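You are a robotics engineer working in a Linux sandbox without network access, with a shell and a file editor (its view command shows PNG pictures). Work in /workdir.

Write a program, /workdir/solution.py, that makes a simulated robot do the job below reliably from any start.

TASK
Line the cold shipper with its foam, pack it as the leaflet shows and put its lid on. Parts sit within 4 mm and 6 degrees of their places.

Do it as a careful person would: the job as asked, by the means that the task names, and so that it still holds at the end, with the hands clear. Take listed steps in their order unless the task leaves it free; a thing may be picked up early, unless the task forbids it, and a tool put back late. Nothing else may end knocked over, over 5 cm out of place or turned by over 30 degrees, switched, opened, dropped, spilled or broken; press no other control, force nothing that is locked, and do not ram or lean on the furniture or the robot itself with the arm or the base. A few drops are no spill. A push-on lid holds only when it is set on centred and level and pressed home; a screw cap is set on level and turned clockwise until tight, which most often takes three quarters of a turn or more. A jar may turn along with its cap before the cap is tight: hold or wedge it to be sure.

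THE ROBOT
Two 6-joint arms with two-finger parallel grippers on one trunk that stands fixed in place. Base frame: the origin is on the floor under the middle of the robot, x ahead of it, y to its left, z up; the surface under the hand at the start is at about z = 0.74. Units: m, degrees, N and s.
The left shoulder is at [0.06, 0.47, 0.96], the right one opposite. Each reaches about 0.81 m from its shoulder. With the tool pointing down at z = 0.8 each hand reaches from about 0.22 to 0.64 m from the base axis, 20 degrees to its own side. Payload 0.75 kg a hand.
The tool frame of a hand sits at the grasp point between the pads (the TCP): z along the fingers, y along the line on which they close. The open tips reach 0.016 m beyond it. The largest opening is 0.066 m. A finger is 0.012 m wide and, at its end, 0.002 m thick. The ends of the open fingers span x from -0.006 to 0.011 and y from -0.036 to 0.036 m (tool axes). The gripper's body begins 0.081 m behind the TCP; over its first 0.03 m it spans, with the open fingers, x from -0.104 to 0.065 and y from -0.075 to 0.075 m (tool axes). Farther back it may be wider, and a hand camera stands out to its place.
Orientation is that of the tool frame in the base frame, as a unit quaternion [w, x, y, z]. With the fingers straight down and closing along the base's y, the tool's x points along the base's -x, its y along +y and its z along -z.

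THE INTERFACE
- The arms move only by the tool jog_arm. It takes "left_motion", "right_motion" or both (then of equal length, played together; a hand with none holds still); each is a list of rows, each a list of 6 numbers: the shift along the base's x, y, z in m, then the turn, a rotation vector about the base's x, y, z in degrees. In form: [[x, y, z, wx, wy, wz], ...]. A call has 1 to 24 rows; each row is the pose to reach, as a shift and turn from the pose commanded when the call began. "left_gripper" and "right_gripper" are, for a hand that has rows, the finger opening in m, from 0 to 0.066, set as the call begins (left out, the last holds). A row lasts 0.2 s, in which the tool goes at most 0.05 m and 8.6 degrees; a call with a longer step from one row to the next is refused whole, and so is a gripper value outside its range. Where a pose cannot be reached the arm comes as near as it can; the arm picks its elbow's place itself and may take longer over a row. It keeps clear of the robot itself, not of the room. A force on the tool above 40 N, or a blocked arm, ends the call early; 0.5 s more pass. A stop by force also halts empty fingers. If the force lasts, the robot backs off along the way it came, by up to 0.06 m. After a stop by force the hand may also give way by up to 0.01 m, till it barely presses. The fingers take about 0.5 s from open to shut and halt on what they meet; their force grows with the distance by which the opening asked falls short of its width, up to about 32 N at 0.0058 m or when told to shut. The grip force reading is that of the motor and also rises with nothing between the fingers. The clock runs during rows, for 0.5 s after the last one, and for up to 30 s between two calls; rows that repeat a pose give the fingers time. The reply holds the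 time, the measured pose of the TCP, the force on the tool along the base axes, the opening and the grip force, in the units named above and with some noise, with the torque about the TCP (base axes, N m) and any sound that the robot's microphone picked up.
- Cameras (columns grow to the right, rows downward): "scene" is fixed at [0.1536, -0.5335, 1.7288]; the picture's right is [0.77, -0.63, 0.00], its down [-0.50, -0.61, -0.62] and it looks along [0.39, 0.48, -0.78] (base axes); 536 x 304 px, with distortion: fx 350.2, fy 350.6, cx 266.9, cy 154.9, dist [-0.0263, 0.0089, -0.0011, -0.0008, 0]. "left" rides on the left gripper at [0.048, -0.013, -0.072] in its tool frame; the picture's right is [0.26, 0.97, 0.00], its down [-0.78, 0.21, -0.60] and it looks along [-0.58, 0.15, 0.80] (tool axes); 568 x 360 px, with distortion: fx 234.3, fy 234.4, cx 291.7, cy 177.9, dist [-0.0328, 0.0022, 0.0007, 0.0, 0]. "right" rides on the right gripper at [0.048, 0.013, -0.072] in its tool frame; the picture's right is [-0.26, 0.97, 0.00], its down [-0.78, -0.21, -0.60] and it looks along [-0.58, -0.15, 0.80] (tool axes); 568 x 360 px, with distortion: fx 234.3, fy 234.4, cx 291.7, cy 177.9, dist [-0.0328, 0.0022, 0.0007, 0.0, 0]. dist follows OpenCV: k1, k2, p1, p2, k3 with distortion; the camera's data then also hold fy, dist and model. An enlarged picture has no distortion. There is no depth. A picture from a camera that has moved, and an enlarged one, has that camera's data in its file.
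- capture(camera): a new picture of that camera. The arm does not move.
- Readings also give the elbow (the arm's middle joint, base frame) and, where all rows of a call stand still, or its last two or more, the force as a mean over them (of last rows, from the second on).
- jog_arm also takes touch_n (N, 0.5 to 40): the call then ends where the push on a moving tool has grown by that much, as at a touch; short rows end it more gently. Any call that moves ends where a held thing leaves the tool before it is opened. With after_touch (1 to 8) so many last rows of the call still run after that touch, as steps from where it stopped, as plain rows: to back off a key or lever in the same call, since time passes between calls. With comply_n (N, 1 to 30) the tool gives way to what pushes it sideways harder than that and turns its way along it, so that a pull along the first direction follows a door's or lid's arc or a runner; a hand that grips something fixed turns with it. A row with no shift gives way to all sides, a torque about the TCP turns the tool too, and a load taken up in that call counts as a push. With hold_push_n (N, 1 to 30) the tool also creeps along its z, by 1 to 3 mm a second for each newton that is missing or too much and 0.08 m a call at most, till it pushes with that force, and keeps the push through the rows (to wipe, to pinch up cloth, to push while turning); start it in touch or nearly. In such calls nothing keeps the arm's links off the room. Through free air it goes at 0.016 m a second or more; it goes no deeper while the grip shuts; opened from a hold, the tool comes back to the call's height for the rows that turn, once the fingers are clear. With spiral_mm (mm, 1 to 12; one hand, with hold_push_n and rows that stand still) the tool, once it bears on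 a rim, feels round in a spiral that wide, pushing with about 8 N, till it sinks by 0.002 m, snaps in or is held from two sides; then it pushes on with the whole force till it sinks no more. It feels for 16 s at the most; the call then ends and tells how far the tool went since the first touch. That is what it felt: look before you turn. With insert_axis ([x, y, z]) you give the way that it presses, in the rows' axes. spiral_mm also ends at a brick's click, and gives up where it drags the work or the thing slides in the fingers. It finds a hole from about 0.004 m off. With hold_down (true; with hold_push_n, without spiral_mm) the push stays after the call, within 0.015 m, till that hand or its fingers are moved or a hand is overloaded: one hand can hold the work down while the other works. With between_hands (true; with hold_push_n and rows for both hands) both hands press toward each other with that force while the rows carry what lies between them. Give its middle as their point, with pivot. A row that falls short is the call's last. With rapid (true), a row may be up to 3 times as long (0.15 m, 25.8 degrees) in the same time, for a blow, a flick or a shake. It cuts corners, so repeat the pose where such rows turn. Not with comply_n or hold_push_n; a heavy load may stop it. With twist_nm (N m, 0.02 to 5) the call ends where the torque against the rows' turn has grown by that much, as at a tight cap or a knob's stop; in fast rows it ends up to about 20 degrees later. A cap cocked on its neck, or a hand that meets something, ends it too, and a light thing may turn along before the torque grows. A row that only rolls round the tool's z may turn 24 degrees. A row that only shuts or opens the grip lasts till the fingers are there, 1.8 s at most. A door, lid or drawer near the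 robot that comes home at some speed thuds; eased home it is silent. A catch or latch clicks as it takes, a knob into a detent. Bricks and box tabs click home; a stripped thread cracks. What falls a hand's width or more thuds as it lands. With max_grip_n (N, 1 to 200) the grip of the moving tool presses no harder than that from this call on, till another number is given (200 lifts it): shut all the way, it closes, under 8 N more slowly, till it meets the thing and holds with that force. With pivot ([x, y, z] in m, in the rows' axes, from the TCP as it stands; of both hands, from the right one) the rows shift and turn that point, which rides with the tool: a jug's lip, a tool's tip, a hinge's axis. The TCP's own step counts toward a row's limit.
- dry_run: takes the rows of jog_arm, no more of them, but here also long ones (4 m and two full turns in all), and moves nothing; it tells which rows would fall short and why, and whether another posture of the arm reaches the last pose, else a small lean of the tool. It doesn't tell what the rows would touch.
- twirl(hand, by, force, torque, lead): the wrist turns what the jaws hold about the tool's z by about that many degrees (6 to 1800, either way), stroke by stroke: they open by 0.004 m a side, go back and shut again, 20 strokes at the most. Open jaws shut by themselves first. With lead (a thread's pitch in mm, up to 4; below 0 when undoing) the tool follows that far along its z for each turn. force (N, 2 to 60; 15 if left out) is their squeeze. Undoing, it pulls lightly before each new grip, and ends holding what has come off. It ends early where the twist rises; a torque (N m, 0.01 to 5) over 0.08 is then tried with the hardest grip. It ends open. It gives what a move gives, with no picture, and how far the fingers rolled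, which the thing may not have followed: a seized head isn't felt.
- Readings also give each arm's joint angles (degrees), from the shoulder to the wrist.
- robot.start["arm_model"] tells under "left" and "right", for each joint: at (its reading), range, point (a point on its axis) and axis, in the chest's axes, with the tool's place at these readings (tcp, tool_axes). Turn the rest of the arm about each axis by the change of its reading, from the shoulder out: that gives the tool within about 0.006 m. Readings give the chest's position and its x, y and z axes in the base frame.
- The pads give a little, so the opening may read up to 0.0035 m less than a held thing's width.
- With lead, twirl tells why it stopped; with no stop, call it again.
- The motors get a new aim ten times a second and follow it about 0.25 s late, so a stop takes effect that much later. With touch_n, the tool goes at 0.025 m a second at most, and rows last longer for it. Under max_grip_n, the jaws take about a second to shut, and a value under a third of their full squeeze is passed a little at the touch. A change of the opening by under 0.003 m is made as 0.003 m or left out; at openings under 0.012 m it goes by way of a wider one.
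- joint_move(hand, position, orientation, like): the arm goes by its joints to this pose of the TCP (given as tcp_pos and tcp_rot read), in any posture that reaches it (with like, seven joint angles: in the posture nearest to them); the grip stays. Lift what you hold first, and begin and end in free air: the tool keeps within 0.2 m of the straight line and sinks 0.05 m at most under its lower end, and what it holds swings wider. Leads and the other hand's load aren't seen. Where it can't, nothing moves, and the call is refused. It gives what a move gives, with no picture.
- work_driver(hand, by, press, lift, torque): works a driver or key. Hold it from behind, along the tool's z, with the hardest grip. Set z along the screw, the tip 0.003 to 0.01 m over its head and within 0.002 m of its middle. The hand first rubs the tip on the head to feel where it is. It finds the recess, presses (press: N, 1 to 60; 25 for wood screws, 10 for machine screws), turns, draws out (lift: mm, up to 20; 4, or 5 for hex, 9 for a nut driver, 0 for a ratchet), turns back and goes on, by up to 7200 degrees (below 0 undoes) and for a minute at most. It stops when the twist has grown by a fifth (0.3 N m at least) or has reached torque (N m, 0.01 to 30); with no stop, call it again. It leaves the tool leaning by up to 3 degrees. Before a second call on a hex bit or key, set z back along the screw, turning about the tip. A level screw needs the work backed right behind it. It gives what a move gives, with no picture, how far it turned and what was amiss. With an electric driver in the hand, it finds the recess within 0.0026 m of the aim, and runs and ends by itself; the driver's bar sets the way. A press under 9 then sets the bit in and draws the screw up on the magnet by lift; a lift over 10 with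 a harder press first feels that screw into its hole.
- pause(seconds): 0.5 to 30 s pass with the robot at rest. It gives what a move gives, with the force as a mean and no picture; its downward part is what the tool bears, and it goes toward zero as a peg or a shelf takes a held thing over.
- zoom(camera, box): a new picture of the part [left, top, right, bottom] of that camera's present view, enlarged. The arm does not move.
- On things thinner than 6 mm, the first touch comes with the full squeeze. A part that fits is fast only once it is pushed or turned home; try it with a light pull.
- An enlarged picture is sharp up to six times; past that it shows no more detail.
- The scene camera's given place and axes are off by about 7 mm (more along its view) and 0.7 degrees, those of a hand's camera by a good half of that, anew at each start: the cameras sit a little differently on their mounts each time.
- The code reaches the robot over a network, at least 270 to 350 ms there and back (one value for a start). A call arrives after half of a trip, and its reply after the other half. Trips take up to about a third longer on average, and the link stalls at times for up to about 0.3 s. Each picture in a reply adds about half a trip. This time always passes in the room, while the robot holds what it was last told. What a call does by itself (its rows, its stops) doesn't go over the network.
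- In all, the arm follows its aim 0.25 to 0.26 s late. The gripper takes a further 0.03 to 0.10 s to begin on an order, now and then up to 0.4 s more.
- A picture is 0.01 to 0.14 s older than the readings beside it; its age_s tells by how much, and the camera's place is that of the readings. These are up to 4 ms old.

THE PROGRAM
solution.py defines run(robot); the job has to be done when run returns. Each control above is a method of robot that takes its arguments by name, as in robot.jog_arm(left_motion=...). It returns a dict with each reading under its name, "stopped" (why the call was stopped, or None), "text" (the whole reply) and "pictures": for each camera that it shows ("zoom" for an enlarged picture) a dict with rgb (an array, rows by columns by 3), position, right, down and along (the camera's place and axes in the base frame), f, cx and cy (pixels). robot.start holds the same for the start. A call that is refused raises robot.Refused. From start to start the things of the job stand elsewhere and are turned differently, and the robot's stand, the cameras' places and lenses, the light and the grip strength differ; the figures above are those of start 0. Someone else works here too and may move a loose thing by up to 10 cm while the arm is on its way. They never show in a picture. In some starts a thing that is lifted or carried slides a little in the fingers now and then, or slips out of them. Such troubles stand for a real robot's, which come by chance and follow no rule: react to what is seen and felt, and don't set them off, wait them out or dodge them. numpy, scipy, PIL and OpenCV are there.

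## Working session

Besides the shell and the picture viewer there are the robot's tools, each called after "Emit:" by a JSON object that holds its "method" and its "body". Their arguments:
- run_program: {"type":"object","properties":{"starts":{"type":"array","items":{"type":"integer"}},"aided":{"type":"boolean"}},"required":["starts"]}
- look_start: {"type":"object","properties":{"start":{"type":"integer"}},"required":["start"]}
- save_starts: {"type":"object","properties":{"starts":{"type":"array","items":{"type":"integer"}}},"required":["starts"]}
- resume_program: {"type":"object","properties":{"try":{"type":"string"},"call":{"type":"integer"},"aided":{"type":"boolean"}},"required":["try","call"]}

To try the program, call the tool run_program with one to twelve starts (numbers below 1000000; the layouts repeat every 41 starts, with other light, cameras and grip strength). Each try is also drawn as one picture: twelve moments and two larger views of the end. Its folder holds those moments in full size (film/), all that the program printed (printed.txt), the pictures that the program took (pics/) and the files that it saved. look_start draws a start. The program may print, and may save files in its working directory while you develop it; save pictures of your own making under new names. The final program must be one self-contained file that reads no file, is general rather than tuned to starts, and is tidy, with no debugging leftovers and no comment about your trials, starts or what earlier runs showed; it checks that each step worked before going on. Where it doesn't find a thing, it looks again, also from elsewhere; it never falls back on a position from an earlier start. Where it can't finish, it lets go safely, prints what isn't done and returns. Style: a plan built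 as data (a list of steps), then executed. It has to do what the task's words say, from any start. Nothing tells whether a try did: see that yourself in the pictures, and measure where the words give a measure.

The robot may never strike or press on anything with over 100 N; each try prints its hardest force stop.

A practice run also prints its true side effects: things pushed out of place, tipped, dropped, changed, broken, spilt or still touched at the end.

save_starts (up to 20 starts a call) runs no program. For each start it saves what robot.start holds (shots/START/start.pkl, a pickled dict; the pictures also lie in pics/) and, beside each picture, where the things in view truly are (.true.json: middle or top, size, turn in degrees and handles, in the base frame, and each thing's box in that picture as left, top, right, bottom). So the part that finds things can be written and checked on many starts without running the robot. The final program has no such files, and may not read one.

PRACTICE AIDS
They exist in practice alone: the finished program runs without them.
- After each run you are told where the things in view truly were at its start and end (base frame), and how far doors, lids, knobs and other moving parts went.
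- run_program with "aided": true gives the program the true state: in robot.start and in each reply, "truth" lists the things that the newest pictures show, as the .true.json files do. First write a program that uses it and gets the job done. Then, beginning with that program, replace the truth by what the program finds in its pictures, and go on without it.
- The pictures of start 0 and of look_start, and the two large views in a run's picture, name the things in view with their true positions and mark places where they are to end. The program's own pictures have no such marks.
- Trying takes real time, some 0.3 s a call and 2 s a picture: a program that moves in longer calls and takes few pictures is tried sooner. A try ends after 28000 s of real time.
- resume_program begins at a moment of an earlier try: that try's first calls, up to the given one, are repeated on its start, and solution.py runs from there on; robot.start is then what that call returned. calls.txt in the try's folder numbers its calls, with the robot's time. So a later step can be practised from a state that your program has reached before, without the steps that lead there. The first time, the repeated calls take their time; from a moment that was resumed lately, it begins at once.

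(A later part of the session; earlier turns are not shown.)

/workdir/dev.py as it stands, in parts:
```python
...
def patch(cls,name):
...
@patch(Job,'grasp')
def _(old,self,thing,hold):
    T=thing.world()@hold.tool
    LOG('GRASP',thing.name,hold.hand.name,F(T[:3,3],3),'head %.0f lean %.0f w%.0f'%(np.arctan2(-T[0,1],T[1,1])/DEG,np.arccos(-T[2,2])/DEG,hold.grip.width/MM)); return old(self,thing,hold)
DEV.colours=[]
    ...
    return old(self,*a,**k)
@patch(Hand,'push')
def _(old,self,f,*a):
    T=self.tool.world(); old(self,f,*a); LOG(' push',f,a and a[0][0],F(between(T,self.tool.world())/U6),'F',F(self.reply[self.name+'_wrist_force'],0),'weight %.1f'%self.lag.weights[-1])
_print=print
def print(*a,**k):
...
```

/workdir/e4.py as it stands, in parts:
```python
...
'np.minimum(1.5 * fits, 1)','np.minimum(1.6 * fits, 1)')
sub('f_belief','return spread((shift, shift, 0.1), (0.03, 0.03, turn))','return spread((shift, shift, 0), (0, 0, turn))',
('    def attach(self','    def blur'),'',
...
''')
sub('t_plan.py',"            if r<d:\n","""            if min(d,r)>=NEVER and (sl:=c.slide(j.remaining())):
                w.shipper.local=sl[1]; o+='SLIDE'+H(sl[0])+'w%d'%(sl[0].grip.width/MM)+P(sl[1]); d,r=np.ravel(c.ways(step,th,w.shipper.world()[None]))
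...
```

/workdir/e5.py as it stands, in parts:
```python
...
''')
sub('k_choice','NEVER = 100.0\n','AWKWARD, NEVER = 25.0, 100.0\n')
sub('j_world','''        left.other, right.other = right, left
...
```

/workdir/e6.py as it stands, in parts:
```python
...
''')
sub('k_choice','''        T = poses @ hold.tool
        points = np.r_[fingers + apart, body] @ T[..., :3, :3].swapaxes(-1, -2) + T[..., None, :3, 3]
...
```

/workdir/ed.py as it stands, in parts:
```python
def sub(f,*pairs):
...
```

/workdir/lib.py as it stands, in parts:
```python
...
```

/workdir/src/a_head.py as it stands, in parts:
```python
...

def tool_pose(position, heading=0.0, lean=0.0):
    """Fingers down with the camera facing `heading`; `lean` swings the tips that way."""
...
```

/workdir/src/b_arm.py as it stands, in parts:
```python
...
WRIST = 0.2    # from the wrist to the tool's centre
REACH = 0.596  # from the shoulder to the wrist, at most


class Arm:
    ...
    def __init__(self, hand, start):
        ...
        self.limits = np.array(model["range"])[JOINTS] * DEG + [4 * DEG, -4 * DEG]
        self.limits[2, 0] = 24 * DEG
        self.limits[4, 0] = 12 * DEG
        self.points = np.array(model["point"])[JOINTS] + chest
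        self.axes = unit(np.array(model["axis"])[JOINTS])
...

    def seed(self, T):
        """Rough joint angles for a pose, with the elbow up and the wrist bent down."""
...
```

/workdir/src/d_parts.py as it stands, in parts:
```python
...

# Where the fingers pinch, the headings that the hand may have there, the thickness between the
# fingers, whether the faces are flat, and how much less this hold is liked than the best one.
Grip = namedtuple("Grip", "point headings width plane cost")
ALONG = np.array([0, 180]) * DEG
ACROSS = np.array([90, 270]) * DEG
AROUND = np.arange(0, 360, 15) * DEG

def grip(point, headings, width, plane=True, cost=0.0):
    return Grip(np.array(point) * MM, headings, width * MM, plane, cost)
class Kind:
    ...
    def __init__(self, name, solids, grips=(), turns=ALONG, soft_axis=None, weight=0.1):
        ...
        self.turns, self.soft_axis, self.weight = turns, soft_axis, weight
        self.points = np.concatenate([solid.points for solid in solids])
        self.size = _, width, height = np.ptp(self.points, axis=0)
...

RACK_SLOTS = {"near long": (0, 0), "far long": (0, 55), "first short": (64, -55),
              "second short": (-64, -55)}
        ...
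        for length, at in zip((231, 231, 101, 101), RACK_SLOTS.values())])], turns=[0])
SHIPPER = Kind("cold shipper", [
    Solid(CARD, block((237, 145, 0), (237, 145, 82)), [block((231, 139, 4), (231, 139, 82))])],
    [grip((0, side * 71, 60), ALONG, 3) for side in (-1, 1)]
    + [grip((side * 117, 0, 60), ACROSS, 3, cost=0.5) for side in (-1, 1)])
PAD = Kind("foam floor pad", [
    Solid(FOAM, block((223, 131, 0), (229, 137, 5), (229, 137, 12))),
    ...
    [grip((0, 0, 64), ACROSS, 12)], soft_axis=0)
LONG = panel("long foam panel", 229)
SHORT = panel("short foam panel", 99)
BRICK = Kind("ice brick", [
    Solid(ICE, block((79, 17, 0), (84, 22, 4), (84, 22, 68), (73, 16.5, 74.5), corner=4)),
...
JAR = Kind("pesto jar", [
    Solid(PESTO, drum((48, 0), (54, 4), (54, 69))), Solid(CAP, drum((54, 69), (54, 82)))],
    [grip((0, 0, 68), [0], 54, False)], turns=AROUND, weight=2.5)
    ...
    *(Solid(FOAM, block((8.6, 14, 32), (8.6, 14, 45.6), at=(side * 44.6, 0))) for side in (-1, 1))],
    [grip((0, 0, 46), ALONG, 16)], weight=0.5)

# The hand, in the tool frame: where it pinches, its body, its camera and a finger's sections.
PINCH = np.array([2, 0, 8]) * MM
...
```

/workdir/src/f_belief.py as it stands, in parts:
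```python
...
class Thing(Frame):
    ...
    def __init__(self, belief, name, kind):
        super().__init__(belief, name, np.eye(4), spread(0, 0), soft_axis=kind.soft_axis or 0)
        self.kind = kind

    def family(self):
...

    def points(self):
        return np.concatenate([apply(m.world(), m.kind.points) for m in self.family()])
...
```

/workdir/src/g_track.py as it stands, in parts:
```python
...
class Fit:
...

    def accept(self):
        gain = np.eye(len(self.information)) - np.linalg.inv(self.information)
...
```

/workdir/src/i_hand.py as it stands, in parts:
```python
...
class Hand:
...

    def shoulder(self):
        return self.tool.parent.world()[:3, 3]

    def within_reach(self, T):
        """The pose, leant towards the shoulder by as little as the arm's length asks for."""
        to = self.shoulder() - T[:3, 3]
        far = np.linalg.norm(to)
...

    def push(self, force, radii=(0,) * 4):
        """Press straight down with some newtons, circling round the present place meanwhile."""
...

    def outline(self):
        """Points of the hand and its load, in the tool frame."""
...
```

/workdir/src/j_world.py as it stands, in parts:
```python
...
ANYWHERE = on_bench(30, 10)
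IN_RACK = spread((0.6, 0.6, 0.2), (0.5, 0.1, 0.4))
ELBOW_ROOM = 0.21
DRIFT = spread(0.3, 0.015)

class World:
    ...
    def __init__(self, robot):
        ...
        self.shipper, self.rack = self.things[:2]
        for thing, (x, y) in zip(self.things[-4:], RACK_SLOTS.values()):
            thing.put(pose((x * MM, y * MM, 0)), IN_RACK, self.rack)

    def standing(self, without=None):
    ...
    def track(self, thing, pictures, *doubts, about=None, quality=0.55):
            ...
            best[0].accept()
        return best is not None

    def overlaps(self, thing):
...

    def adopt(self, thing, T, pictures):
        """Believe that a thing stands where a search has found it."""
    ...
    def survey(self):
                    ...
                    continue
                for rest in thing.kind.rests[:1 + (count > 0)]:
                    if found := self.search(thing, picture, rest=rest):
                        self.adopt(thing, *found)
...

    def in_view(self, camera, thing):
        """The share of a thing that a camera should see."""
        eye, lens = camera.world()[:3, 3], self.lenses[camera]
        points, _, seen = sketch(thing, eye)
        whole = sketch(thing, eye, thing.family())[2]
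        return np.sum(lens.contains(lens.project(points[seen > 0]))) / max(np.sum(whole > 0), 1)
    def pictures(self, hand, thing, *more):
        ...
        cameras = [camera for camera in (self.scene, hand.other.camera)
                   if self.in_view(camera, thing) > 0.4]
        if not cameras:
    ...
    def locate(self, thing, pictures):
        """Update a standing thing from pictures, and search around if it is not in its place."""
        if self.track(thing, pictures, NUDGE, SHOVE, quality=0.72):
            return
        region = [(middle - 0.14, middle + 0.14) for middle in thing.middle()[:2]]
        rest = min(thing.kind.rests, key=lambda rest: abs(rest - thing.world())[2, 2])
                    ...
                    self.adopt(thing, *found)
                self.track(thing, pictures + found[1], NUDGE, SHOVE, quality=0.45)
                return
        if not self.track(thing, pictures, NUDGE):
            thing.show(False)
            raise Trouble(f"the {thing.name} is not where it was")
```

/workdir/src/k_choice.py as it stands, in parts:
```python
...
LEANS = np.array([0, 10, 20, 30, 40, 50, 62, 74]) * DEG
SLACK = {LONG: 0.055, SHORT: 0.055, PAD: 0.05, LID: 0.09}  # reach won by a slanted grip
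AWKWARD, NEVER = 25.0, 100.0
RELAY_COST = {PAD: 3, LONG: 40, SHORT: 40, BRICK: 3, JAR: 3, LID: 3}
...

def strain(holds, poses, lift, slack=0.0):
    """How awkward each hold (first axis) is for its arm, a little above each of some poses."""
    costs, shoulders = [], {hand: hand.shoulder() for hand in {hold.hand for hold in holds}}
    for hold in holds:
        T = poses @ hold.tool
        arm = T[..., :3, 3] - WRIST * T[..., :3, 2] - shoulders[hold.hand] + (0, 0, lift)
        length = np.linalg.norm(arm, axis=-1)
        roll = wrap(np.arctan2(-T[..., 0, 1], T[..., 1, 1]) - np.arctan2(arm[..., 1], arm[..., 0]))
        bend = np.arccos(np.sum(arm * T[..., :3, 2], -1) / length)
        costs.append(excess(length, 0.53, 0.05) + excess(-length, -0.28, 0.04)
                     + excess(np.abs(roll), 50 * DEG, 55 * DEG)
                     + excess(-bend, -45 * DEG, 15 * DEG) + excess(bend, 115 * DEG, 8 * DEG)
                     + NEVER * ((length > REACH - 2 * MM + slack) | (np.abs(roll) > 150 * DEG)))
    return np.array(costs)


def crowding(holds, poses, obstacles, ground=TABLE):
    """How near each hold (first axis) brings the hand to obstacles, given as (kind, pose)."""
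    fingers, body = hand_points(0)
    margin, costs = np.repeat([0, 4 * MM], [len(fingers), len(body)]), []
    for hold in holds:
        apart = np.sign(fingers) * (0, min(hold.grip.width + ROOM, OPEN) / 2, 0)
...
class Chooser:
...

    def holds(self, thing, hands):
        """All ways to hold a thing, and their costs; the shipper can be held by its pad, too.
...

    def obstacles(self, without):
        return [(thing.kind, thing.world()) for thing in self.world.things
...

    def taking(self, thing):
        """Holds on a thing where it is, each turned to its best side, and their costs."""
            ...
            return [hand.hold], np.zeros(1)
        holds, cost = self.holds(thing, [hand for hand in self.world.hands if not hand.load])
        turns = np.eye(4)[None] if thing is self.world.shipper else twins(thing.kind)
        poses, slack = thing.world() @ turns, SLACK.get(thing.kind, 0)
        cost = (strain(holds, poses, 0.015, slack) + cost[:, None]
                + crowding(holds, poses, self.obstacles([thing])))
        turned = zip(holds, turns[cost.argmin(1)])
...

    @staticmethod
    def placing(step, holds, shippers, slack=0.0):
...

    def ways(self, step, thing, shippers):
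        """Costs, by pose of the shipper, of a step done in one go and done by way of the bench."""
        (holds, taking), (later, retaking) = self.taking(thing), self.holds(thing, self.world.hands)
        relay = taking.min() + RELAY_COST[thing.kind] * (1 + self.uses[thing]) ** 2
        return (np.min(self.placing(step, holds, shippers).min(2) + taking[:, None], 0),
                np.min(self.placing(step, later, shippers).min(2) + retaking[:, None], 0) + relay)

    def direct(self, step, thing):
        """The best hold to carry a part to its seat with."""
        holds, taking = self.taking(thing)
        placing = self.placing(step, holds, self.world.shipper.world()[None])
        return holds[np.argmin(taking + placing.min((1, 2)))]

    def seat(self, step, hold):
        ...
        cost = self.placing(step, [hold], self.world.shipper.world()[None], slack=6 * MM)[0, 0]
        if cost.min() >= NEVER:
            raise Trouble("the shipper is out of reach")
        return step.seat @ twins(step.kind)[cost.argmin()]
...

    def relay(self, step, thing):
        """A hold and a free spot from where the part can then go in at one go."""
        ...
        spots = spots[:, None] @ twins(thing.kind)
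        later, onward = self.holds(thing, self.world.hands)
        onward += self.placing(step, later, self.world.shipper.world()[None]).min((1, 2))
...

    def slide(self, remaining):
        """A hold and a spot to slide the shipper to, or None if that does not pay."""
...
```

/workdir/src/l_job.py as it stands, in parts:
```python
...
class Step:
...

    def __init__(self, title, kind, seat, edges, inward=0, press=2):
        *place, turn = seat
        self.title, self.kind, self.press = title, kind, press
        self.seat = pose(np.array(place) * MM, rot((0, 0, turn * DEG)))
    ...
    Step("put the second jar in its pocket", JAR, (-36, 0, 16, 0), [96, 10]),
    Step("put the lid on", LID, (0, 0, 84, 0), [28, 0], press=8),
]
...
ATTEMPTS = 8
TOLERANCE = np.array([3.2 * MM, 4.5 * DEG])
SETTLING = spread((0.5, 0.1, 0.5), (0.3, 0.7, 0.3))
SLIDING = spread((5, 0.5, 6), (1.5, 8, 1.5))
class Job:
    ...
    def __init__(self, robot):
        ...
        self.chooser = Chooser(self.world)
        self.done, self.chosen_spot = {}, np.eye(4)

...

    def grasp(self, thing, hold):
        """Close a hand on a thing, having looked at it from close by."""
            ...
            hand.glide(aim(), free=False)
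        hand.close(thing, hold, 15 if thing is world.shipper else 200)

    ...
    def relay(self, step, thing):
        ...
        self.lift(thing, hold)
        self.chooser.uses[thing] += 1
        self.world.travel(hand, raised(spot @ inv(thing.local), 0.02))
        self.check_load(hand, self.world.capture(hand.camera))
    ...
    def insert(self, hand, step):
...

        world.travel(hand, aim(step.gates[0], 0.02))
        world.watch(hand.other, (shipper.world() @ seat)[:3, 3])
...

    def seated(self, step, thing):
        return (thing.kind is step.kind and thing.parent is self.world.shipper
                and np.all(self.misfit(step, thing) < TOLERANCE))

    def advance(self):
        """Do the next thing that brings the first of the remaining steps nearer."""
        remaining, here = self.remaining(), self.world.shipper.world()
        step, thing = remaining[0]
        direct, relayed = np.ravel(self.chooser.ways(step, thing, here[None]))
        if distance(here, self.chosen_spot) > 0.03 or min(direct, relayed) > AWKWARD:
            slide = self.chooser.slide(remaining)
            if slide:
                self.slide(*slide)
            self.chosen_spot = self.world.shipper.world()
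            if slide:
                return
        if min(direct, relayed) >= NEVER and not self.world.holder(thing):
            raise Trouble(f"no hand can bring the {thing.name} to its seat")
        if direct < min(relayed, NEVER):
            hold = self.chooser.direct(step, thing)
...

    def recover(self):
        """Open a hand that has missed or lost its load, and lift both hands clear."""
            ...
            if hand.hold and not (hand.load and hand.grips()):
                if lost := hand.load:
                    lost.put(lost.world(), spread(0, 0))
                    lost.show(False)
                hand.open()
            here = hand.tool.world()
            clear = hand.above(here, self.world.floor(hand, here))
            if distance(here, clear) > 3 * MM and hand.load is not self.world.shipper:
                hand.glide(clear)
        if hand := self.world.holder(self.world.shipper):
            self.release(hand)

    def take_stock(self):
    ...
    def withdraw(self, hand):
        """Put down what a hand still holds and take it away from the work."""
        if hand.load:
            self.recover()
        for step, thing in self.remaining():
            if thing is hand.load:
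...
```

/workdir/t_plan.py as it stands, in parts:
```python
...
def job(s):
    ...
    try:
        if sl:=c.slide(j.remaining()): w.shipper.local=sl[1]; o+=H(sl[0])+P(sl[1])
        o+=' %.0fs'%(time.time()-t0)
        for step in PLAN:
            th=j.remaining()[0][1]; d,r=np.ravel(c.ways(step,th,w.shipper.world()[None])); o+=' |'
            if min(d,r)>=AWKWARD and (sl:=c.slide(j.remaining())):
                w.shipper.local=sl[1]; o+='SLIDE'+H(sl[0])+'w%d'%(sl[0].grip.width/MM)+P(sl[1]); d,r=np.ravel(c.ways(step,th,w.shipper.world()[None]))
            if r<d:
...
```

```bash
cd /workdir && cat > e7.py <<'EOF'
from ed import sub
sub('b_arm',
 '''        self.limits[2, 0] = 24 * DEG
        self.limits[4, 0] = 12 * DEG
''','''        self.limits[[1, 2, 4], [1, 0, 0]] = np.array([69, 24, 12]) * DEG
''',
 ('    def seed(','    def ik('),'''    def stretch(self, wrist):
        """Angles of shoulder and elbow for places of the wrist, given from the shoulder."""
        length = np.minimum(np.linalg.norm(wrist, axis=-1), REACH)
        bones = np.linalg.norm(self.points[[2, 4]] - self.points[[1, 2]], axis=1)
        half = np.arccos(length / bones.sum())
        return np.arccos(wrist[..., 2] / length) - half - CRANK, 2 * half + CRANK

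    def seed(self, T):
        """Rough joint angles for a pose, with the elbow up and the wrist bent down."""
        wrist = apply(T @ inv(self.home), self.points[4]) - self.shoulder
        shoulder, elbow = self.stretch(wrist)
        bearing = np.arctan2(wrist[1], wrist[0])
        sense = np.sign(self.axes[0, 2])
        roll = wrap(bearing - yaw_of(T @ pose(axes=DOWN)))
        return np.array([sense * bearing, shoulder, elbow, 0, max(np.pi - shoulder - elbow, 0.5),
                         sense * roll])

''',
 '''REACH = 0.596  # from the shoulder to the wrist, at most
''','''REACH = 0.596  # from the shoulder to the wrist, at most
CRANK = 11.3 * DEG  # the bend in the upper arm
''')
sub('d_parts',
 ('# Where the fingers pinch','ALONG ='),'''# Where the fingers pinch, the headings that the hand may have there, the thickness between the
# fingers, whether the faces are flat, how much less this hold is liked than the best one, and
# how far the fingers slant against the faces.
Grip = namedtuple("Grip", "point headings width plane cost slant")
''',
 ('def grip(','        self.points = np.conc'),'''def grip(point, headings, width, plane=True, cost=0.0, slant=0):
    return Grip(np.array(point) * MM, headings, width * MM, plane, cost, slant * DEG)


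class Kind:
    """Shape of a thing, with `grips` to carry it by and `tugs` to slide it over the bench by.

    Its x runs along it and its origin is in the middle of its foot."""

    def __init__(self, name, solids, grips=(), tugs=(), turns=ALONG, soft_axis=None, weight=0.1):
        self.name, self.solids, self.grips, self.tugs = name, solids, grips, tugs or grips
        self.turns, self.soft_axis, self.weight = turns, soft_axis, weight
''',
 ('    [grip((0, side * 71','PAD = Kind'),'''    tugs=[grip((k * 75, side * 71, 60), ALONG, 3, cost=abs(k))
          for side in (-1, 1) for k in (-1, 0, 1)]
    + [grip((side * 117, 0, 60), ACROSS, 3, cost=0.5) for side in (-1, 1)])
''',
 '''    [grip((0, 0, 46), ALONG, 16)], weight=0.5)''','''    [grip((0, 0, 46), ALONG, 16)],
    [grip((0, 0, 49 + abs(slant) / 8), ALONG, 17, cost=abs(slant) / 10, slant=slant)
     for slant in range(-40, 41, 8)], weight=0.5)''')
sub('k_choice',
 'SLACK = {LONG: 0.055, SHORT: 0.055, PAD: 0.05, LID: 0.09}  # reach won by a slanted grip','SLACK = {LONG: 0.055, SHORT: 0.055, PAD: 0.05}  # reach won by gripping foam at a slant',
 ('def strain(','def crowding'),'''def strain(holds, poses, lift, slack=0.0):
    """How awkward each hold (first axis) is for its arm, at and above each of some poses."""
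    costs = []
    for hold in holds:
        tool = hold.hand.tool
        T = inv(tool.parent.world()) @ poses @ hold.tool
        arm = T[..., :3, 3] - WRIST * T[..., :3, 2]
        stoop = tool.arm.stretch(arm)[0] - tool.offsets[1]
        arm += (0, 0, lift)
        length = np.linalg.norm(arm, axis=-1)
        roll = wrap(np.arctan2(-T[..., 0, 1], T[..., 1, 1]) - np.arctan2(arm[..., 1], arm[..., 0]))
        bend = np.arccos(np.sum(arm * T[..., :3, 2], -1) / length)
        beyond = (length > REACH - 2 * MM + slack) | (stoop > 67.5 * DEG) | (abs(roll) > 150 * DEG)
        costs.append(excess(length, 0.53, 0.05) + excess(-length, -0.28, 0.04)
                     + excess(abs(roll), 50 * DEG, 55 * DEG) + excess(stoop, 63 * DEG, 3 * DEG)
                     + excess(-bend, -45 * DEG, 15 * DEG) + excess(bend, 115 * DEG, 8 * DEG)
                     + NEVER * beyond)
    return np.array(costs)


''',
 ('    def holds(','    def obstacles'),'''    def holds(self, thing, grips, hands):
        """All ways to hold a thing, and their costs, which grow each time that one is tried."""
        holds = []
        for hand, spot in product(hands, grips):
            for heading, lean in product(spot.headings, LEANS):
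                key = thing, hand, id(spot), heading, lean
                tool = tool_pose(spot.point, heading, lean, spot.slant) @ pose(-PINCH)
                cost = spot.cost + (lean / (30 * DEG)) ** 2 + 0.3 * self.uses[key] ** 2
                holds.append(Hold(hand, spot, tool, cost, key))
        return holds, np.array([hold.cost for hold in holds])

''',
 '    def taking(self, thing):','    def taking(self, thing, grips=None):',
 '''        holds, cost = self.holds(thing, [hand for hand in self.world.hands if not hand.load])
''','''        free = [hand for hand in self.world.hands if not hand.load]
        holds, cost = self.holds(thing, grips or thing.kind.grips, free)
''',
 '''        (holds, taking), (later, retaking) = self.taking(thing), self.holds(thing, self.world.hands)
''','''        holds, taking = self.taking(thing)
        later, retaking = self.holds(thing, thing.kind.grips, self.world.hands)
''',
 'later, onward = self.holds(thing, self.world.hands)','later, onward = self.holds(thing, thing.kind.grips, self.world.hands)',
 ('    def slide(',None),'''    def slide(self, thing, effort):
        """A hold and a spot to slide a thing to, or None if that does not pay.

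        `effort` tells what the further work costs with the thing at each of some poses."""
        holds, taking = self.taking(thing, thing.kind.tugs)
        if taking.min() >= NEVER:
            return None
        here, steps = thing.world(), np.arange(-15, 16) * 0.015
        moves = grid(steps, steps, [0], [0], [0], np.arange(-6, 7) * 15 * DEG)
        least = np.minimum(np.ravel(self.margins(thing, here)) - 2 * MM, (-0.02, 0.012, 0.012))
        for share in 1, 0.25, 0.5, 0.75, 1:
            spots = np.array([moved(here, share * move) for move in moves])
            margins = np.array(self.margins(thing, spots))
            free = np.all(margins.T >= least, 1)
            moves, spots, (edge, things, clutter) = moves[free], spots[free], margins[:, free]
        *then, now = effort(np.r_[spots, [here]])
        cost = (SLIDE_COST + np.linalg.norm(moves * np.repeat([10, 1.2], 3), axis=1)
                + excess(-edge, -0.01, 0.015) + excess(-np.minimum(things, clutter), -0.04, 0.015))
        cost = strain(holds, spots, 0.015) + taking[:, None] + cost
        few = np.argsort(cost.min(0) + then)[:12]
        cost = cost[:, few] + crowding(holds, spots[few], self.obstacles(thing.family()))
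        total = np.where(cost < NEVER, cost + np.array(then)[few], np.inf)
        best, spot = np.unravel_index(total.argmin(), total.shape)
        return (thing, holds[best], spots[few[spot]]) if total.min() < now else None

    def shipper_slide(self, remaining):
        """A slide of the shipper that eases the remaining steps."""
        return self.slide(self.world.shipper, lambda spots: sum(
            np.minimum(*self.ways(step, thing, spots)) for step, thing in remaining))

    def part_slide(self, thing):
        """A slide that brings a part on the bench near enough to be picked up."""
        holds, cost = self.holds(thing, thing.kind.grips, self.world.hands)
        return self.slide(thing, lambda spots: np.min(
            strain(holds, spots[:, None] @ twins(thing.kind), 0.015, -0.01).min(2).T + cost, 1))
''')
sub('a_head',
 ('def tool_pose',None),'''def tool_pose(position, heading=0.0, lean=0.0, slant=0.0):
    """Fingers down, the camera facing `heading`; `lean` swings the tips that way, `slant` aside."""
    return pose(position, rot((0, 0, heading)) @ rot((slant, 0, 0)) @ rot((0, -lean, 0)) @ DOWN)
''')
sub('i_hand',
 ('    def push(','    def outline'),'',
 ('    def shoulder(','    def within_reach'),'',
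 'to = self.shoulder() - T[:3, 3]','to = (self.tool.parent.world() - T)[:3, 3]')
sub('d_parts','drum((54, 69), (54, 82))','drum((54, 69), (54, 81.2))')
sub('g_track','''    def accept(self):''','''    def unseen(self):
        """The frames whose edges should show clearly and were not found."""
        bold, owner = self.gather("bold"), self.gather("owner")
        found = [np.minimum(self.match / 0.5, 1)[bold & (owner == k)] for k in range(len(self.frames))]
        return [frame for frame, own in zip(self.frames, found) if 4 + own.sum() < 0.3 * len(own)]

    def accept(self):''')
sub('j_world',
 '''        return best is not None
''','''        return best and best[0]
''',
 '''        if self.track(thing, pictures, NUDGE, SHOVE, quality=0.72):
            return
''','''        if fit := self.track(thing, pictures, NUDGE, SHOVE, quality=0.72):
            return self.recount(fit, pictures)
''',
 '''                self.track(thing, pictures + found[1], NUDGE, SHOVE, quality=0.45)
                return
        if not self.track(thing, pictures, NUDGE):
            thing.show(False)
            raise Trouble(f"the {thing.name} is not where it was")
''','''                pictures = pictures + found[1]
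                fit = self.track(thing, pictures, NUDGE, SHOVE, quality=0.45)
                return fit and self.recount(fit, pictures)
        if not (fit := self.track(thing, pictures, NUDGE)):
            thing.lose()
            raise Trouble(f"the {thing.name} is not where it was")
        return self.recount(fit, pictures)

    def recount(self, fit, pictures):
        """Check that all the parts in the shipper or the rack are still there."""
        for part in fit.unseen():
            if part.parent and not self.track(part, pictures, ASKEW, about=np.eye(4), quality=0.7):
                part.lose()
                raise Trouble(f"the {part.name} is not where it was")
''',
 'ELBOW_ROOM = 0.21\n','ASKEW = spread((3, 3, 4), (8, 3, 2))\nELBOW_ROOM = 0.21\n',
 '''                for rest in thing.kind.rests[:1 + (count > 0)]:
''','''                if self.search_places(thing, picture):
                    continue
                for rest in thing.kind.rests[:1 + (count > 0)]:
''',
 '''    def adopt(''','''    def search_places(self, thing, picture):
        """Look whether a lost part stands in a place of its kind in the shipper or the rack."""
        places = [(self.shipper, step.seat) for step in PLAN if step.kind is thing.kind]
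        places += [(self.rack, slot) for kind, slot in RACK_SLOTS if kind is thing.kind]
        for host, place in places if thing.lost else ():
            others = [part.local for part in host.family() if part.kind is thing.kind]
            if not host.solids or any(np.abs(T - place)[:2, 3].max() < 0.02 for T in others):
                continue
            thing.put(place, IN_PLACE, host)
            thing.show()
            if likeness(thing, picture) > 0.2 and self.in_view(picture.camera, thing) > 0.25:
                closer = self.zoom(picture.camera, host)
                if self.track(thing, closer, IN_PLACE, ASKEW, about=np.eye(4), quality=0.75):
                    return True
            thing.lose()
        return False

    def adopt(''',
 '''        for thing, (x, y) in zip(self.things[-4:], RACK_SLOTS.values()):
            thing.put(pose((x * MM, y * MM, 0)), IN_RACK, self.rack)
''','''        for thing, (_, slot) in zip(self.things[-4:], RACK_SLOTS):
            thing.put(slot, IN_PLACE, self.rack)
''','IN_RACK =','IN_PLACE =')
sub('d_parts',
 ('RACK_SLOTS = {','SHIPPER = Kind'),'''RACK_SLOTS = [(kind, pose((x * MM, y * MM, 0))) for kind, x, y in (
    (LONG, 0, 0), (LONG, 0, 55), (SHORT, 64, -55), (SHORT, -64, -55))]
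RACK = Kind("rack", [
    Solid(CARD, block((252, 150.5, 0), (252, 150.5, 15.5)), [
        apply(slot, block(*((kind.size[0] / MM + 2, 20, z) for z in (0, 15.5))))
        for kind, slot in RACK_SLOTS])], turns=[0])
''',
 '''LONG = panel("long foam panel", 229)
SHORT = panel("short foam panel", 99)
''','',
 'RACK_SLOTS = [','''LONG = panel("long foam panel", 229)
SHORT = panel("short foam panel", 99)
RACK_SLOTS = [''')
sub('f_belief','        self.kind = kind\n','        self.kind, self.lost = kind, False\n',
 '''    def points(self):''','''    def lose(self):
        self.put(self.world(), spread(0, 0))
        self.show(False)
        self.lost = True

    def points(self):''')
sub('l_job',
 'inward=0, press=2):','inward=0):','self.title, self.kind, self.press = title, kind, press','self.title, self.kind = title, kind',', press=8','',
 'TOLERANCE = np.array([3.2 * MM, 4.5 * DEG])\n','TOLERANCE = np.array([4 * MM, 6 * DEG])\nPROBES = 2.2 * MM * np.array([(0, 0, 0), (0, 0, 0), (1, 0, 0), (-1, 0, 0), (0, 1, 0), (0, -1, 0)])\n',
 'self.done, self.chosen_spot = {}, np.eye(4)','self.done, self.tries = {}, Counter()',
 '    def grasp(self, thing, hold):','    def grasp(self, thing, hold, force=200):',
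 '15 if thing is world.shipper else 200','force',
 ('    def slide(','    def relay('),'''    def slide(self, thing, hold, spot):
        hand = hold.hand
        self.grasp(thing, hold, force=15)
        try:
            self.world.make_room(hand, spot @ inv(thing.local))
            hand.glide(raised(spot @ inv(thing.local), 1 * MM), free=False)
        finally:
            self.release(hand)

''',
 ('        world.travel(hand, aim(step.gates[0]','    @staticmethod'),'''        def line_up(gate):
            hand.glide(aim(gate, 7 * MM), free=False)
            for _ in range(3):
                before = aim(gate, 0)
                look()
                hand.settle(aim(gate, 4 * MM))
                if distance(before, aim(gate, 0)) < 2 * MM:
                    break

        def pass_edge(gate):
            """Whether the load goes down past an edge, at or right beside the expected place."""
            for probe in PROBES:
                line_up(gate + probe)
                depth = min(gate[2] + 3 * MM, 0.016)
                short = -hand.glide(aim(gate + probe, -depth), hand.CREEP, free=False)[2]
                if depth > gate[2]:
                    look()
                    short = between(aim(np.zeros(3), 0), hand.tool.world())[2] + 1.5 * MM
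                if short < 5 * MM:
                    return True
            return False

        def centre():
            """Nudge a lid, which no pocket guides, till it lies in the middle."""
            for _ in range(4):
                off = between(hand.tool.world(), aim(np.zeros(3), 0))
                if np.hypot(*off[:2]) < 0.9 * MM:
                    break
                hand.glide(aim(np.zeros(3), 0), free=False)
                look()

        world.travel(hand, aim(step.gates[0], 0.02))
        world.watch(hand.other, (shipper.world() @ seat)[:3, 3])
        look()
        if not all(pass_edge(gate) for gate in step.gates):
            raise Trouble(f"the {thing.name} catches on an edge")
        if step.kind is LID:
            centre()
        self.tries[step] += 1
        self.release(hand, shipper)

''',
 ('    def seated(','        if min(direct, relayed) >= NEVER and'),'''    def seated(self, step, thing):
        """Whether a part is well within the tolerance, or stays about within it once it was."""
        if thing.kind is not step.kind or thing.parent is not self.world.shipper:
            return False
        share = min((0.5 if step.kind is LID else 0.8) + 0.1 * self.tries[step], 1)
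        share = 1.4 if self.done.get(step) is thing else share
        return np.all(self.misfit(step, thing) < share * TOLERANCE)

    def advance(self):
        """Do the next thing that brings the first of the remaining steps nearer."""
        remaining = self.remaining()
        step, thing = remaining[0]
        if slide := self.chooser.shipper_slide(remaining):
            return self.slide(*slide)
        direct, relayed = np.ravel(self.chooser.ways(step, thing, self.world.shipper.world()[None]))
''',
 '''            raise Trouble(f"no hand can bring the {thing.name} to its seat")
''','''            if thing.parent is None and (slide := self.chooser.part_slide(thing)):
                return self.slide(*slide)
            raise Trouble(f"no hand can bring the {thing.name} to its seat")
''',
 ('        if direct < min(relayed','    def recover'),'''        if direct >= min(relayed, NEVER):
            return self.relay(step, thing)
        hold = self.chooser.direct(step, thing)
        self.lift(thing, hold)
        return self.insert(hold.hand, step)

''',
 '''                if lost := hand.load:
                    lost.put(lost.world(), spread(0, 0))
                    lost.show(False)
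''','''                if hand.load:
                    hand.load.lose()
''',
 ''' and hand.load is not self.world.shipper:
                hand.glide(clear)
        if hand := self.world.holder(self.world.shipper):
            self.release(hand)
''',''':
                hand.glide(clear)
''')
sub('k_choice','AWKWARD, NEVER = 25.0, 100.0','NEVER = 100.0')
sub('j_world',
 '''    def in_view(self, camera, thing):
        """The share of a thing that a camera should see."""''','''    def in_view(self, camera, thing, *ignored):
        """The share of a thing that a camera should see, were some others not in the way."""''',
 'points, _, seen = sketch(thing, eye)\n','points, _, seen = sketch(thing, eye, [f for f in self.belief.frames if f not in ignored])\n',
 'if self.in_view(camera, thing) > 0.4]','if self.in_view(camera, thing, *more) > 0.4]')
sub('dev.py',("@patch(Hand,'push')",'_print=print'),'',
 'def _(old,self,thing,hold):','def _(old,self,thing,hold,**k):','return old(self,thing,hold)','return old(self,thing,hold,**k)')
sub('t_plan.py',
 "if sl:=c.slide(j.remaining()): w.shipper.local=sl[1]; o+=H(sl[0])+P(sl[1])\n        o+=' %.0fs'%(time.time()-t0)","",
 ("            if min(d,r)>=AWK","            if r<d:"),'''            while (sl:=c.shipper_slide(j.remaining()) or min(d,r)>=NEVER and c.part_slide(th)):
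                sl[0].local=sl[2]; o+='SL'+H(sl[1])+'s%d'%(sl[1].grip.slant/DEG)*bool(sl[1].grip.slant)+P(sl[2]); d,r=np.ravel(c.ways(step,th,w.shipper.world()[None]))
''')
EOF
python3 e7.py && python3 build.py && time python3 t_plan.py
```

```text
1950 lines
long lines [911]
0: (0.44 0.05 -7) |SLL10(0.38 0.09 -97)L20 3 |L10 5 |L10 7 |L10 2 |L0 1 |R0>L20 2 |R10>L20 5 |R0>L10 4 |R0>L10 4 |SLR41s-40(0.59 -0.31 -112)R30 2 39s
1: (0.42 0.10 56) |SLL0(0.33 0.07 86)L0 3 |L0 5 |L0 5 |L0 0 |L10 2 |R40 4 |R0 4 |R30>L10 4 |L50>L0 2 |R20 1 30s
2: (0.48 0.08 -43) |SLL10(0.32 0.06 -88)L0 3 |L0 5 |L0 5 |L20 3 |L0 1 |R0 3 |R40 4 |R0 3 |R30>L10 4 |R20 1 26s
3: (0.41 0.14 164) |SLL0(0.37 0.11 74)L0 3 |L0 5 |L0 5 |L0 0 |L10 1 |L20 4 |R0>L20 2 |R0>L10 4 |R0>L10 4 |R30 2 26s
4: (0.47 0.15 -110) |SLL0(0.40 0.16 -95)L20 3 |L0 5 |L0 7 |L0 1 |L0 1 |R20>L20 2 |R0>L10 3 |R0>L0 2 |R0>L0 2 |SLR33s-32(0.58 -0.25 78)R10>L40 3 34s
5: (0.54 0.05 1) |SLL20(0.43 0.12 -89)L20 3 |L20 7 |L10~11 10 |L20 2 |L0 1 |L30 4 |R0>L30 6 |R0>L10 4 |R0>L10 4 |R50 5 31s
6: (0.47 0.11 146) |SLL10(0.34 0.07 86)L0 3 |L0 5 |L10 5 |L0 0 |L10 2 |R40 4 |R0 3 |L50>L0 1 |R10 4 |R20 1 24s
7: (0.51 -0.01 -98) |SLR20(0.39 -0.01 -22)SLL10(0.36 0.02 7)L20 3 |L0 5 |L20 7 |L20 2 |L0 0 |R30 3 |R0 3 |R0>R10 7 |R0 2 |R20 1 25s
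8: (0.42 0.01 -109) |SLL0(0.36 -0.00 -109)L20 3 |L20 7 |L10 6 |L30 4 |L0 0 |R0 2 |R30 3 |R0 2 |R10 5 |R10 0 19s
9: (0.43 0.05 3) |SLL0(0.36 0.02 3)L20 3 |L0 5 |L20 7 |L20 2 |L0 0 |R30 4 |R0 3 |R10>R10 7 |R0 3 |R20 1 20s
10: (0.41 0.05 -62) |SLL0(0.33 0.05 -91)L20 3 |L10 5 |L0 5 |L20 3 |L0 0 |R0 2 |R40 3 |R0 2 |R30>L10 4 |R20 1 29s
11: (0.58 0.09 87) |SLL20(0.49 0.10 117)L20 3 |SLL0(0.41 0.22 117)L0 5 |L10 7 |L0 0 |L0 1 |R10>L0 2 |R0>L10 1 |L0 3 |R10>L0 1 |R10>L30 2 33s
12: (0.57 0.10 29) |SLL10(0.42 0.14 0)L20 3 |L0 5 |L10 7 |L10 2 |L0 1 |L40 3 |R10>L0 3 |R0>L0 2 |R0>L0 2 |R20>L40 2 36s
13: (0.52 0.01 57) |SLR0(0.35 -0.00 72)L20 3 |L0 5 |L30 7 |L0 0 |L30 4 |R30 2 |R0 2 |R10 4 |R0 1 |R10 0 26s
14: (0.46 0.08 -106) |SLL0(0.38 0.11 -91)L20 3 |L0 5 |L10 7 |L10 2 |L0 1 |R0>L20 2 |R0>L20 5 |R0>L10 4 |R0>L10 4 |R40 2 36s
15: (0.51 -0.04 12) |SLR20(0.36 0.06 72)L20 3 |L0 5 |L20 6 |L0 0 |L10 2 |L20 4 |R0 3 |R40>L10 4 |R10 4 |R20 2 30s
16: (0.46 0.01 25) |SLL0(0.37 -0.00 -4)L20 3 |L0 5 |L30 7 |L30 4 |L0 0 |R20 3 |R0 2 |R10 4 |R0 2 |R30 2 21s
17: (0.54 0.07 -167) |SLL10(0.42 0.10 178)L20 3 |L10 6 |L10 7 |SLL0(0.42 0.12 -121)L10 1 |L0 1 |R0>L20 2 |R0>L20 2 |R0>L10 5 |R0>L10 5 |R40 3 37s
18: (0.42 0.12 -26) |SLL0(0.33 0.11 -87)L0 3 |L0 5 |L0 5 |L10 1 |L0 1 |R0>L20 2 |R0>L10 5 |R0>L10 4 |R0>L10 4 |R30 1 34s
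19: (0.55 0.12 -114) |SLL0(0.41 0.18 -24)L20 3 |L0 5 |L0 7 |L0 2 |L0 1 |L30 3 |R20>L0 2 |L0 1 |L0 2 |SLR25s-16(0.58 -0.26 -115)R10>L30 1 28s
20: (0.46 0.17 -10) |SLL0(0.35 0.11 19)L0 3 |L0 5 |L0 6 |L0 0 |L0 0 |L10 1 |L30 4 |R0>L0 2 |R0>L0 2 |R40 2 29s
21: (0.48 0.12 -163) |SLL0(0.42 0.13 -178)L20 3 |L10 5 |L10 7 |L0 0 |L10 2 |L10 4 |R0>L20 2 |R40>L0 2 |R0>L0 2 |R30>L40 2 30s
22: (0.45 0.03 180) |SLL0(0.37 -0.00 180)L20 3 |L30 8 |L10 5 |L0 0 |L30 4 |R0 3 |R30 3 |R0 2 |R10 5 |R20 1 19s
23: (0.44 0.12 -8) |L20 3 |L0 5 |L20 7 |L30 4 |L0 0 |R10>L20 2 |R0>L0 3 |there is no spot to set the pesto jar down on 22s
24: (0.49 0.08 9) |SLL0(0.37 0.02 9)L20 3 |L0 5 |L30 8 |L20 2 |L0 0 |R30 4 |R0 3 |R40>L0 3 |R0 4 |R20 2 25s
25: (0.46 0.10 87) |SLL0(0.41 0.12 72)L20 3 |L0 5 |L10 7 |L0 0 |L10 1 |L20 3 |R0>L20 2 |R0>L10 4 |R0>L10 4 |R40 3 37s
26: (0.47 0.09 -9) |SLL10(0.39 0.10 -99)L20 3 |L10 6 |L10 7 |L10 2 |L0 1 |R0>L20 2 |R0>L20 4 |R0>L10 4 |R0>L10 4 |R40 2 34s
27: (0.44 0.15 51) |L20 3 |L0 6 |L0 8 |L0 0 |L0 1 |L20 4 |L30 4 |R0>L0 3 |R0>L0 3 |R50 4 30s
28: (0.53 0.04 -110) |SLL20(0.41 0.10 175)L20 3 |L10 6 |L10 7 |L0 0 |L20 3 |R0>L0 3 |R10>L30 3 |L20>L0 1 |R0>L10 4 |R10>L50 3 40s
29: (0.42 0.16 110) |L20 3 |L0 5 |L0 7 |L0 0 |L10 2 |L10 5 |L30 4 |R0>L0 2 |R0>L0 2 |R20>L40 3 29s
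real	7m29.354s
user	14m33.777s
sys	0m0.766s
```

```bash
cd /workdir && cat > e8.py <<'EOF'
from ed import sub
sub('d_parts',
 ('    tugs=[grip((k * 75','PAD = Kind'),'''    tugs=[spot for side in (-1, 1) for spot in (
        grip((side * 117, 0, 60), ACROSS, 3, cost=0.5),
        *(grip((x, side * 71, 60), ALONG, 3, cost=abs(x) / 50) for x in (-75, 0, 75)),
        *(grip((x, side * 61.5, 68), ALONG, 22, cost=8) for x in (-36, 36)))])
''')
sub('k_choice',
 '    def taking(self, thing, grips=None):','    def taking(self, thing, grips=None, ignored=()):',
 '''                + crowding(holds, poses, self.obstacles([thing])))''','''                + crowding(holds, poses, self.obstacles([thing, *ignored])))''',
 ('    def shipper_slide','    def part_slide'),'''    def shipper_slide(self, remaining):
        """A slide of the shipper that eases the remaining steps or frees the way to a part."""
        shipper, part = self.world.shipper, remaining[0][1]
        if part.parent is shipper:
            return None
        holds, taking = cheapest(*self.taking(part, ignored=shipper.family()), 3)
        bulk = [(member.kind, inv(shipper.world()) @ member.world()) for member in shipper.family()]

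        def effort(spots):
            hindrance = crowding(holds, np.linalg.inv(spots) @ part.world(), bulk, ground=0)
            return np.min(hindrance.T + taking, 1) + sum(
                np.minimum(*self.ways(step, thing, spots)) for step, thing in remaining)

        return self.slide(shipper, effort)

''')
sub('g_track','''        bold, owner = self.gather("bold"), self.gather("owner")
        found = [np.minimum(self.match / 0.5, 1)[bold & (owner == k)] for k in range(len(self.frames))]
''','''        match, bold = np.minimum(self.match / 0.5, 1), self.gather("bold")
        found = [match[bold & (self.gather("owner") == k)] for k in range(len(self.frames))]
''')
EOF
python3 e8.py && python3 build.py dev && time python3 t_plan.py 23 7 0 27
```

```text
2070 lines
long lines []
23: (0.44 0.12 -8) |L20 3 |L0 5 |L20 7 |L30 4 |L0 0 |R10>L20 2 |R0>L0 3 |SLL0(0.38 -0.03 -83)L40>L20 111!the shipper is out of reach 32s
7: (0.51 -0.01 -98) |SLR20(0.39 -0.01 -22)SLL10(0.36 0.02 7)L20 3 |L0 5 |L20 7 |L20 2 |L0 0 |R30 3 |R0 3 |R0>R10 7 |R0 2 |R20 1 39s
0: (0.44 0.05 -7) |SLL10(0.38 0.09 -97)L20 3 |L10 5 |L10 7 |L10 2 |L0 1 |R0>L20 2 |R10>L20 5 |R0>L10 4 |R0>L10 4 |SLR41s-40(0.59 -0.31 -112)R30 2 53s
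27: (0.44 0.15 51) |L20 3 |L0 6 |L0 8 |L0 0 |L0 1 |L20 4 |L30 4 |R0>L0 3 |R0>L0 3 |R50 4 40s
real	1m25.636s
user	2m42.667s
sys	0m0.407s
```

```bash
cd /workdir && cat > t_rel.py <<'EOF'
from t_plan import *
j=build(23); w=j.world; c=j.chooser
for step in PLAN[:7]:
    th=j.remaining()[0][1]; th.put(step.seat,spread(1,1),w.shipper); j.done[step]=th
w.shipper.local=flat(.38,-.03,-83*DEG); step,thing=j.remaining()[0]; self=c
print(P(thing.world()))
spots, cost = self.free_spots(thing)
spots = spots[:, None] @ twins(thing.kind)
later, onward = self.holds(thing, thing.kind.grips, self.world.hands)
onward += self.placing(step, later, self.world.shipper.world()[None]).min((1, 2))
holds, taking = cheapest(*self.taking(thing), 30)
later, onward = cheapest(later, onward, 60)
print([(H(h),round(x)) for h,x in zip(holds,taking)][:4],[(H(h),round(x)) for h,x in zip(later,onward)][:5])
down = strain(holds, spots, 0.015, slack=-8 * MM) + taking[:, None, None] + cost[:, None]
up = strain(later, spots, 0.015, slack=-8 * MM) + onward[:, None, None]
tot=down.min((0,2))+up.min((0,2)); ok=np.flatnonzero(tot<100); print(len(spots),len(ok))
for k in ok[np.argsort(tot[ok])][:8]: print(P(spots[k,0]),round(tot[k]))
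EOF
python3 t_rel.py
```

```text
(0.32 -0.23 -90)
[('R0', 0), ('R10', 0), ('R20', 0), ('R30', 1)] [('R0', 2), ('R10', 3), ('L10', 106), ('L0', 107), ('R20', 108)]
455 134
(0.35 -0.26 0) 2
(0.35 -0.24 0) 2
(0.34 -0.26 0) 2
(0.37 -0.26 0) 2
(0.35 -0.27 0) 2
(0.37 -0.24 0) 2
(0.34 -0.24 0) 2
(0.38 -0.24 0) 2
```

```bash
cd /workdir && sed -i 's/step,thing=j.remaining()\[0\]/step,thing=j.remaining()[0][0],j.remaining()[1][1]/' t_rel.py && cat >> t_rel.py <<'EOF'
d=down.min((0,2)); u=up.min((0,2))
for x in np.arange(0.26,0.62,0.015)[::-1]:
    print('%.2f'%x,''.join(next((' LRB'[int(d[k]<100)+2*int(u[k]<100)] for k in np.flatnonzero(np.hypot(*(spots[:,0,:2,3]-(x,y)).T)<0.003)),'.') for y in np.arange(-0.35,0.5,0.015)[::-1]))
EOF
python3 t_rel.py
```

```text
(0.64 0.04 -36)
[('L40', 3), ('L50', 3), ('L62', 5), ('L74', 8)] [('R0', 2), ('R10', 3), ('L10', 106), ('L0', 107), ('R20', 108)]
451 11
(0.53 -0.08 0) 10
(0.53 -0.09 0) 10
(0.52 -0.06 0) 10
(0.52 -0.08 0) 11
(0.52 -0.11 0) 11
(0.52 -0.09 0) 11
(0.55 -0.09 0) 13
(0.40 -0.20 0) 13
0.61 ......................LLLLLLLLLLLLLLL   .................
0.59 ......................LLLLLLLLLLLLLLLL  .................
0.58 ......................LLLLLLLLLLLLLLLLL .................
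0.56 ......................LLLLLLLLLLLLLLLLLL.................
0.55 ......................LLLLLLLLLLLLLLLLLBB................
0.53 ......................LLLLLLLLLLLLLLLLBBB................
0.52 ......................LLLLLLLLLLLLLLLBBBB................
0.50 ......................LLLLLLLLLLLL.......................
0.49 ......................LLLL.......................RRRRRRRR
0.47 ......................LL......................RRRRRRRRRRR
0.46 ...LLLLLLLLLLLLLLLLLLLLL......................RRRRRRRRRRR
0.44 ...LLLLLLLLLLLLLLLLLLLLL......................RRRRRRRRRRR
0.43 ...LLLLLLLLLLLLLLLLLLLLL......................RRRRRRRRRRR
0.41 ...LLLLLLLLLLLLLLLLLLLLL......................BRRRRRRRRRR
0.40 ...LLLLLLLLLLLLLLLLLLLLL......................BRRRRRRRRRR
0.38 ...LLLLLLLLLLLLLLLLLLLLL............................RRRRR
0.37 ...LLLLLLLLLLLLLLLLLLLLL.............................RRRR
0.35 ...LLLLLLLLLLLLLLLLLLLLL.............................RRRR
0.34 ...LLLLLLLLLLLLLLLLLLLLL.............................RRRR
0.32 ....LLLLLLLLLLLLLLLLLLLL.............................RRRR
0.31 .........................................................
0.29 .........................................................
0.28 .........................................................
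0.26 .........................................................
```

```bash
cd /workdir && cat > e9.py <<'EOF'
from ed import sub
sub('d_parts','22, cost=8)','22, cost=3)')
sub('k_choice',
 ('    def ways(','    def direct'),'''    def ways(self, step, thing, shippers):
        """Costs, by pose of the shipper, of a step done in one go and done by way of the bench.

        A part can change hands only in the middle of the bench, so that has to be free for it."""
        holds, taking = self.taking(thing)
        later, relay = self.holds(thing, thing.kind.grips, self.world.hands)
        relay += taking.min() + RELAY_COST[thing.kind] * (1 + self.uses[thing]) ** 2
        change = np.outer([hold.hand is not holds[taking.argmin()].hand for hold in later],
                          excess(-abs(shippers[:, 1, 3]), -0.08, 0.025))
        return (np.min(self.placing(step, holds, shippers).min(2) + taking[:, None], 0),
                np.min(self.placing(step, later, shippers).min(2) + relay[:, None] + change, 0))

''',
 '''        if cost.min() >= NEVER:
            raise Trouble(f"there is no spot''','''        self.uses[thing] += 1
        if cost.min() >= (NEVER if self.world.holder(thing) else 50):
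            raise Trouble(f"there is no spot''')
sub('l_job','        self.chooser.uses[thing] += 1\n','')
sub('t_plan.py','c.uses[th]+=1; ','',"P(sl[2]); d,r","P(sl[2]); th=j.remaining()[0][1]; d,r")
EOF
python3 e9.py && python3 build.py dev && time python3 t_plan.py 23 0 4 28 5 12
```

```text
2074 lines
long lines []
23: (0.44 0.12 -8) |L20 3 |L0 5 |L20 7 |L30 4 |L0 0 |R10>L20 2 |R0>L0 3 |SLL0(0.41 -0.06 6)R0 3 |L40>R10 4 |R10 2 34s
0: (0.44 0.05 -7) |SLL10(0.38 0.09 -97)L20 3 |L10 5 |L10 7 |L10 2 |L0 1 |R0>L20 2 |R10>L20 5 |R0>L10 4 |R0>L10 4 |SLR41s-40(0.59 -0.31 -112)R30 2 53s
4: (0.47 0.15 -110) |SLL0(0.40 0.16 -95)L20 3 |L0 5 |L0 7 |L0 1 |L0 1 |R20>L20 2 |R0>L10 3 |R0>L0 2 |R0>L0 2 |SLR33s-32(0.58 -0.25 78)R10>L40 3 53s
28: (0.53 0.04 -110) |SLL20(0.41 0.10 175)L20 3 |L10 6 |L10 7 |L0 0 |L20 3 |R0>L0 3 |R10>L30 3 |L20>L0 1 |R0>L10 4 |R10>L50 3 48s
5: (0.54 0.05 1) |SLL20(0.43 0.12 -89)L20 3 |L20 7 |L10~11 10 |L20 2 |L0 1 |L30 4 |R0>L30 6 |R0>L10 4 |R0>L10 4 |R50 5 51s
12: (0.57 0.10 29) |SLL10(0.42 0.14 0)L20 3 |L0 5 |L10 7 |L10 2 |L0 1 |L40 3 |R10>L0 3 |R0>L0 2 |R0>L0 2 |R20>L40 2 53s
real	2m35.296s
user	4m49.223s
sys	0m0.615s
```

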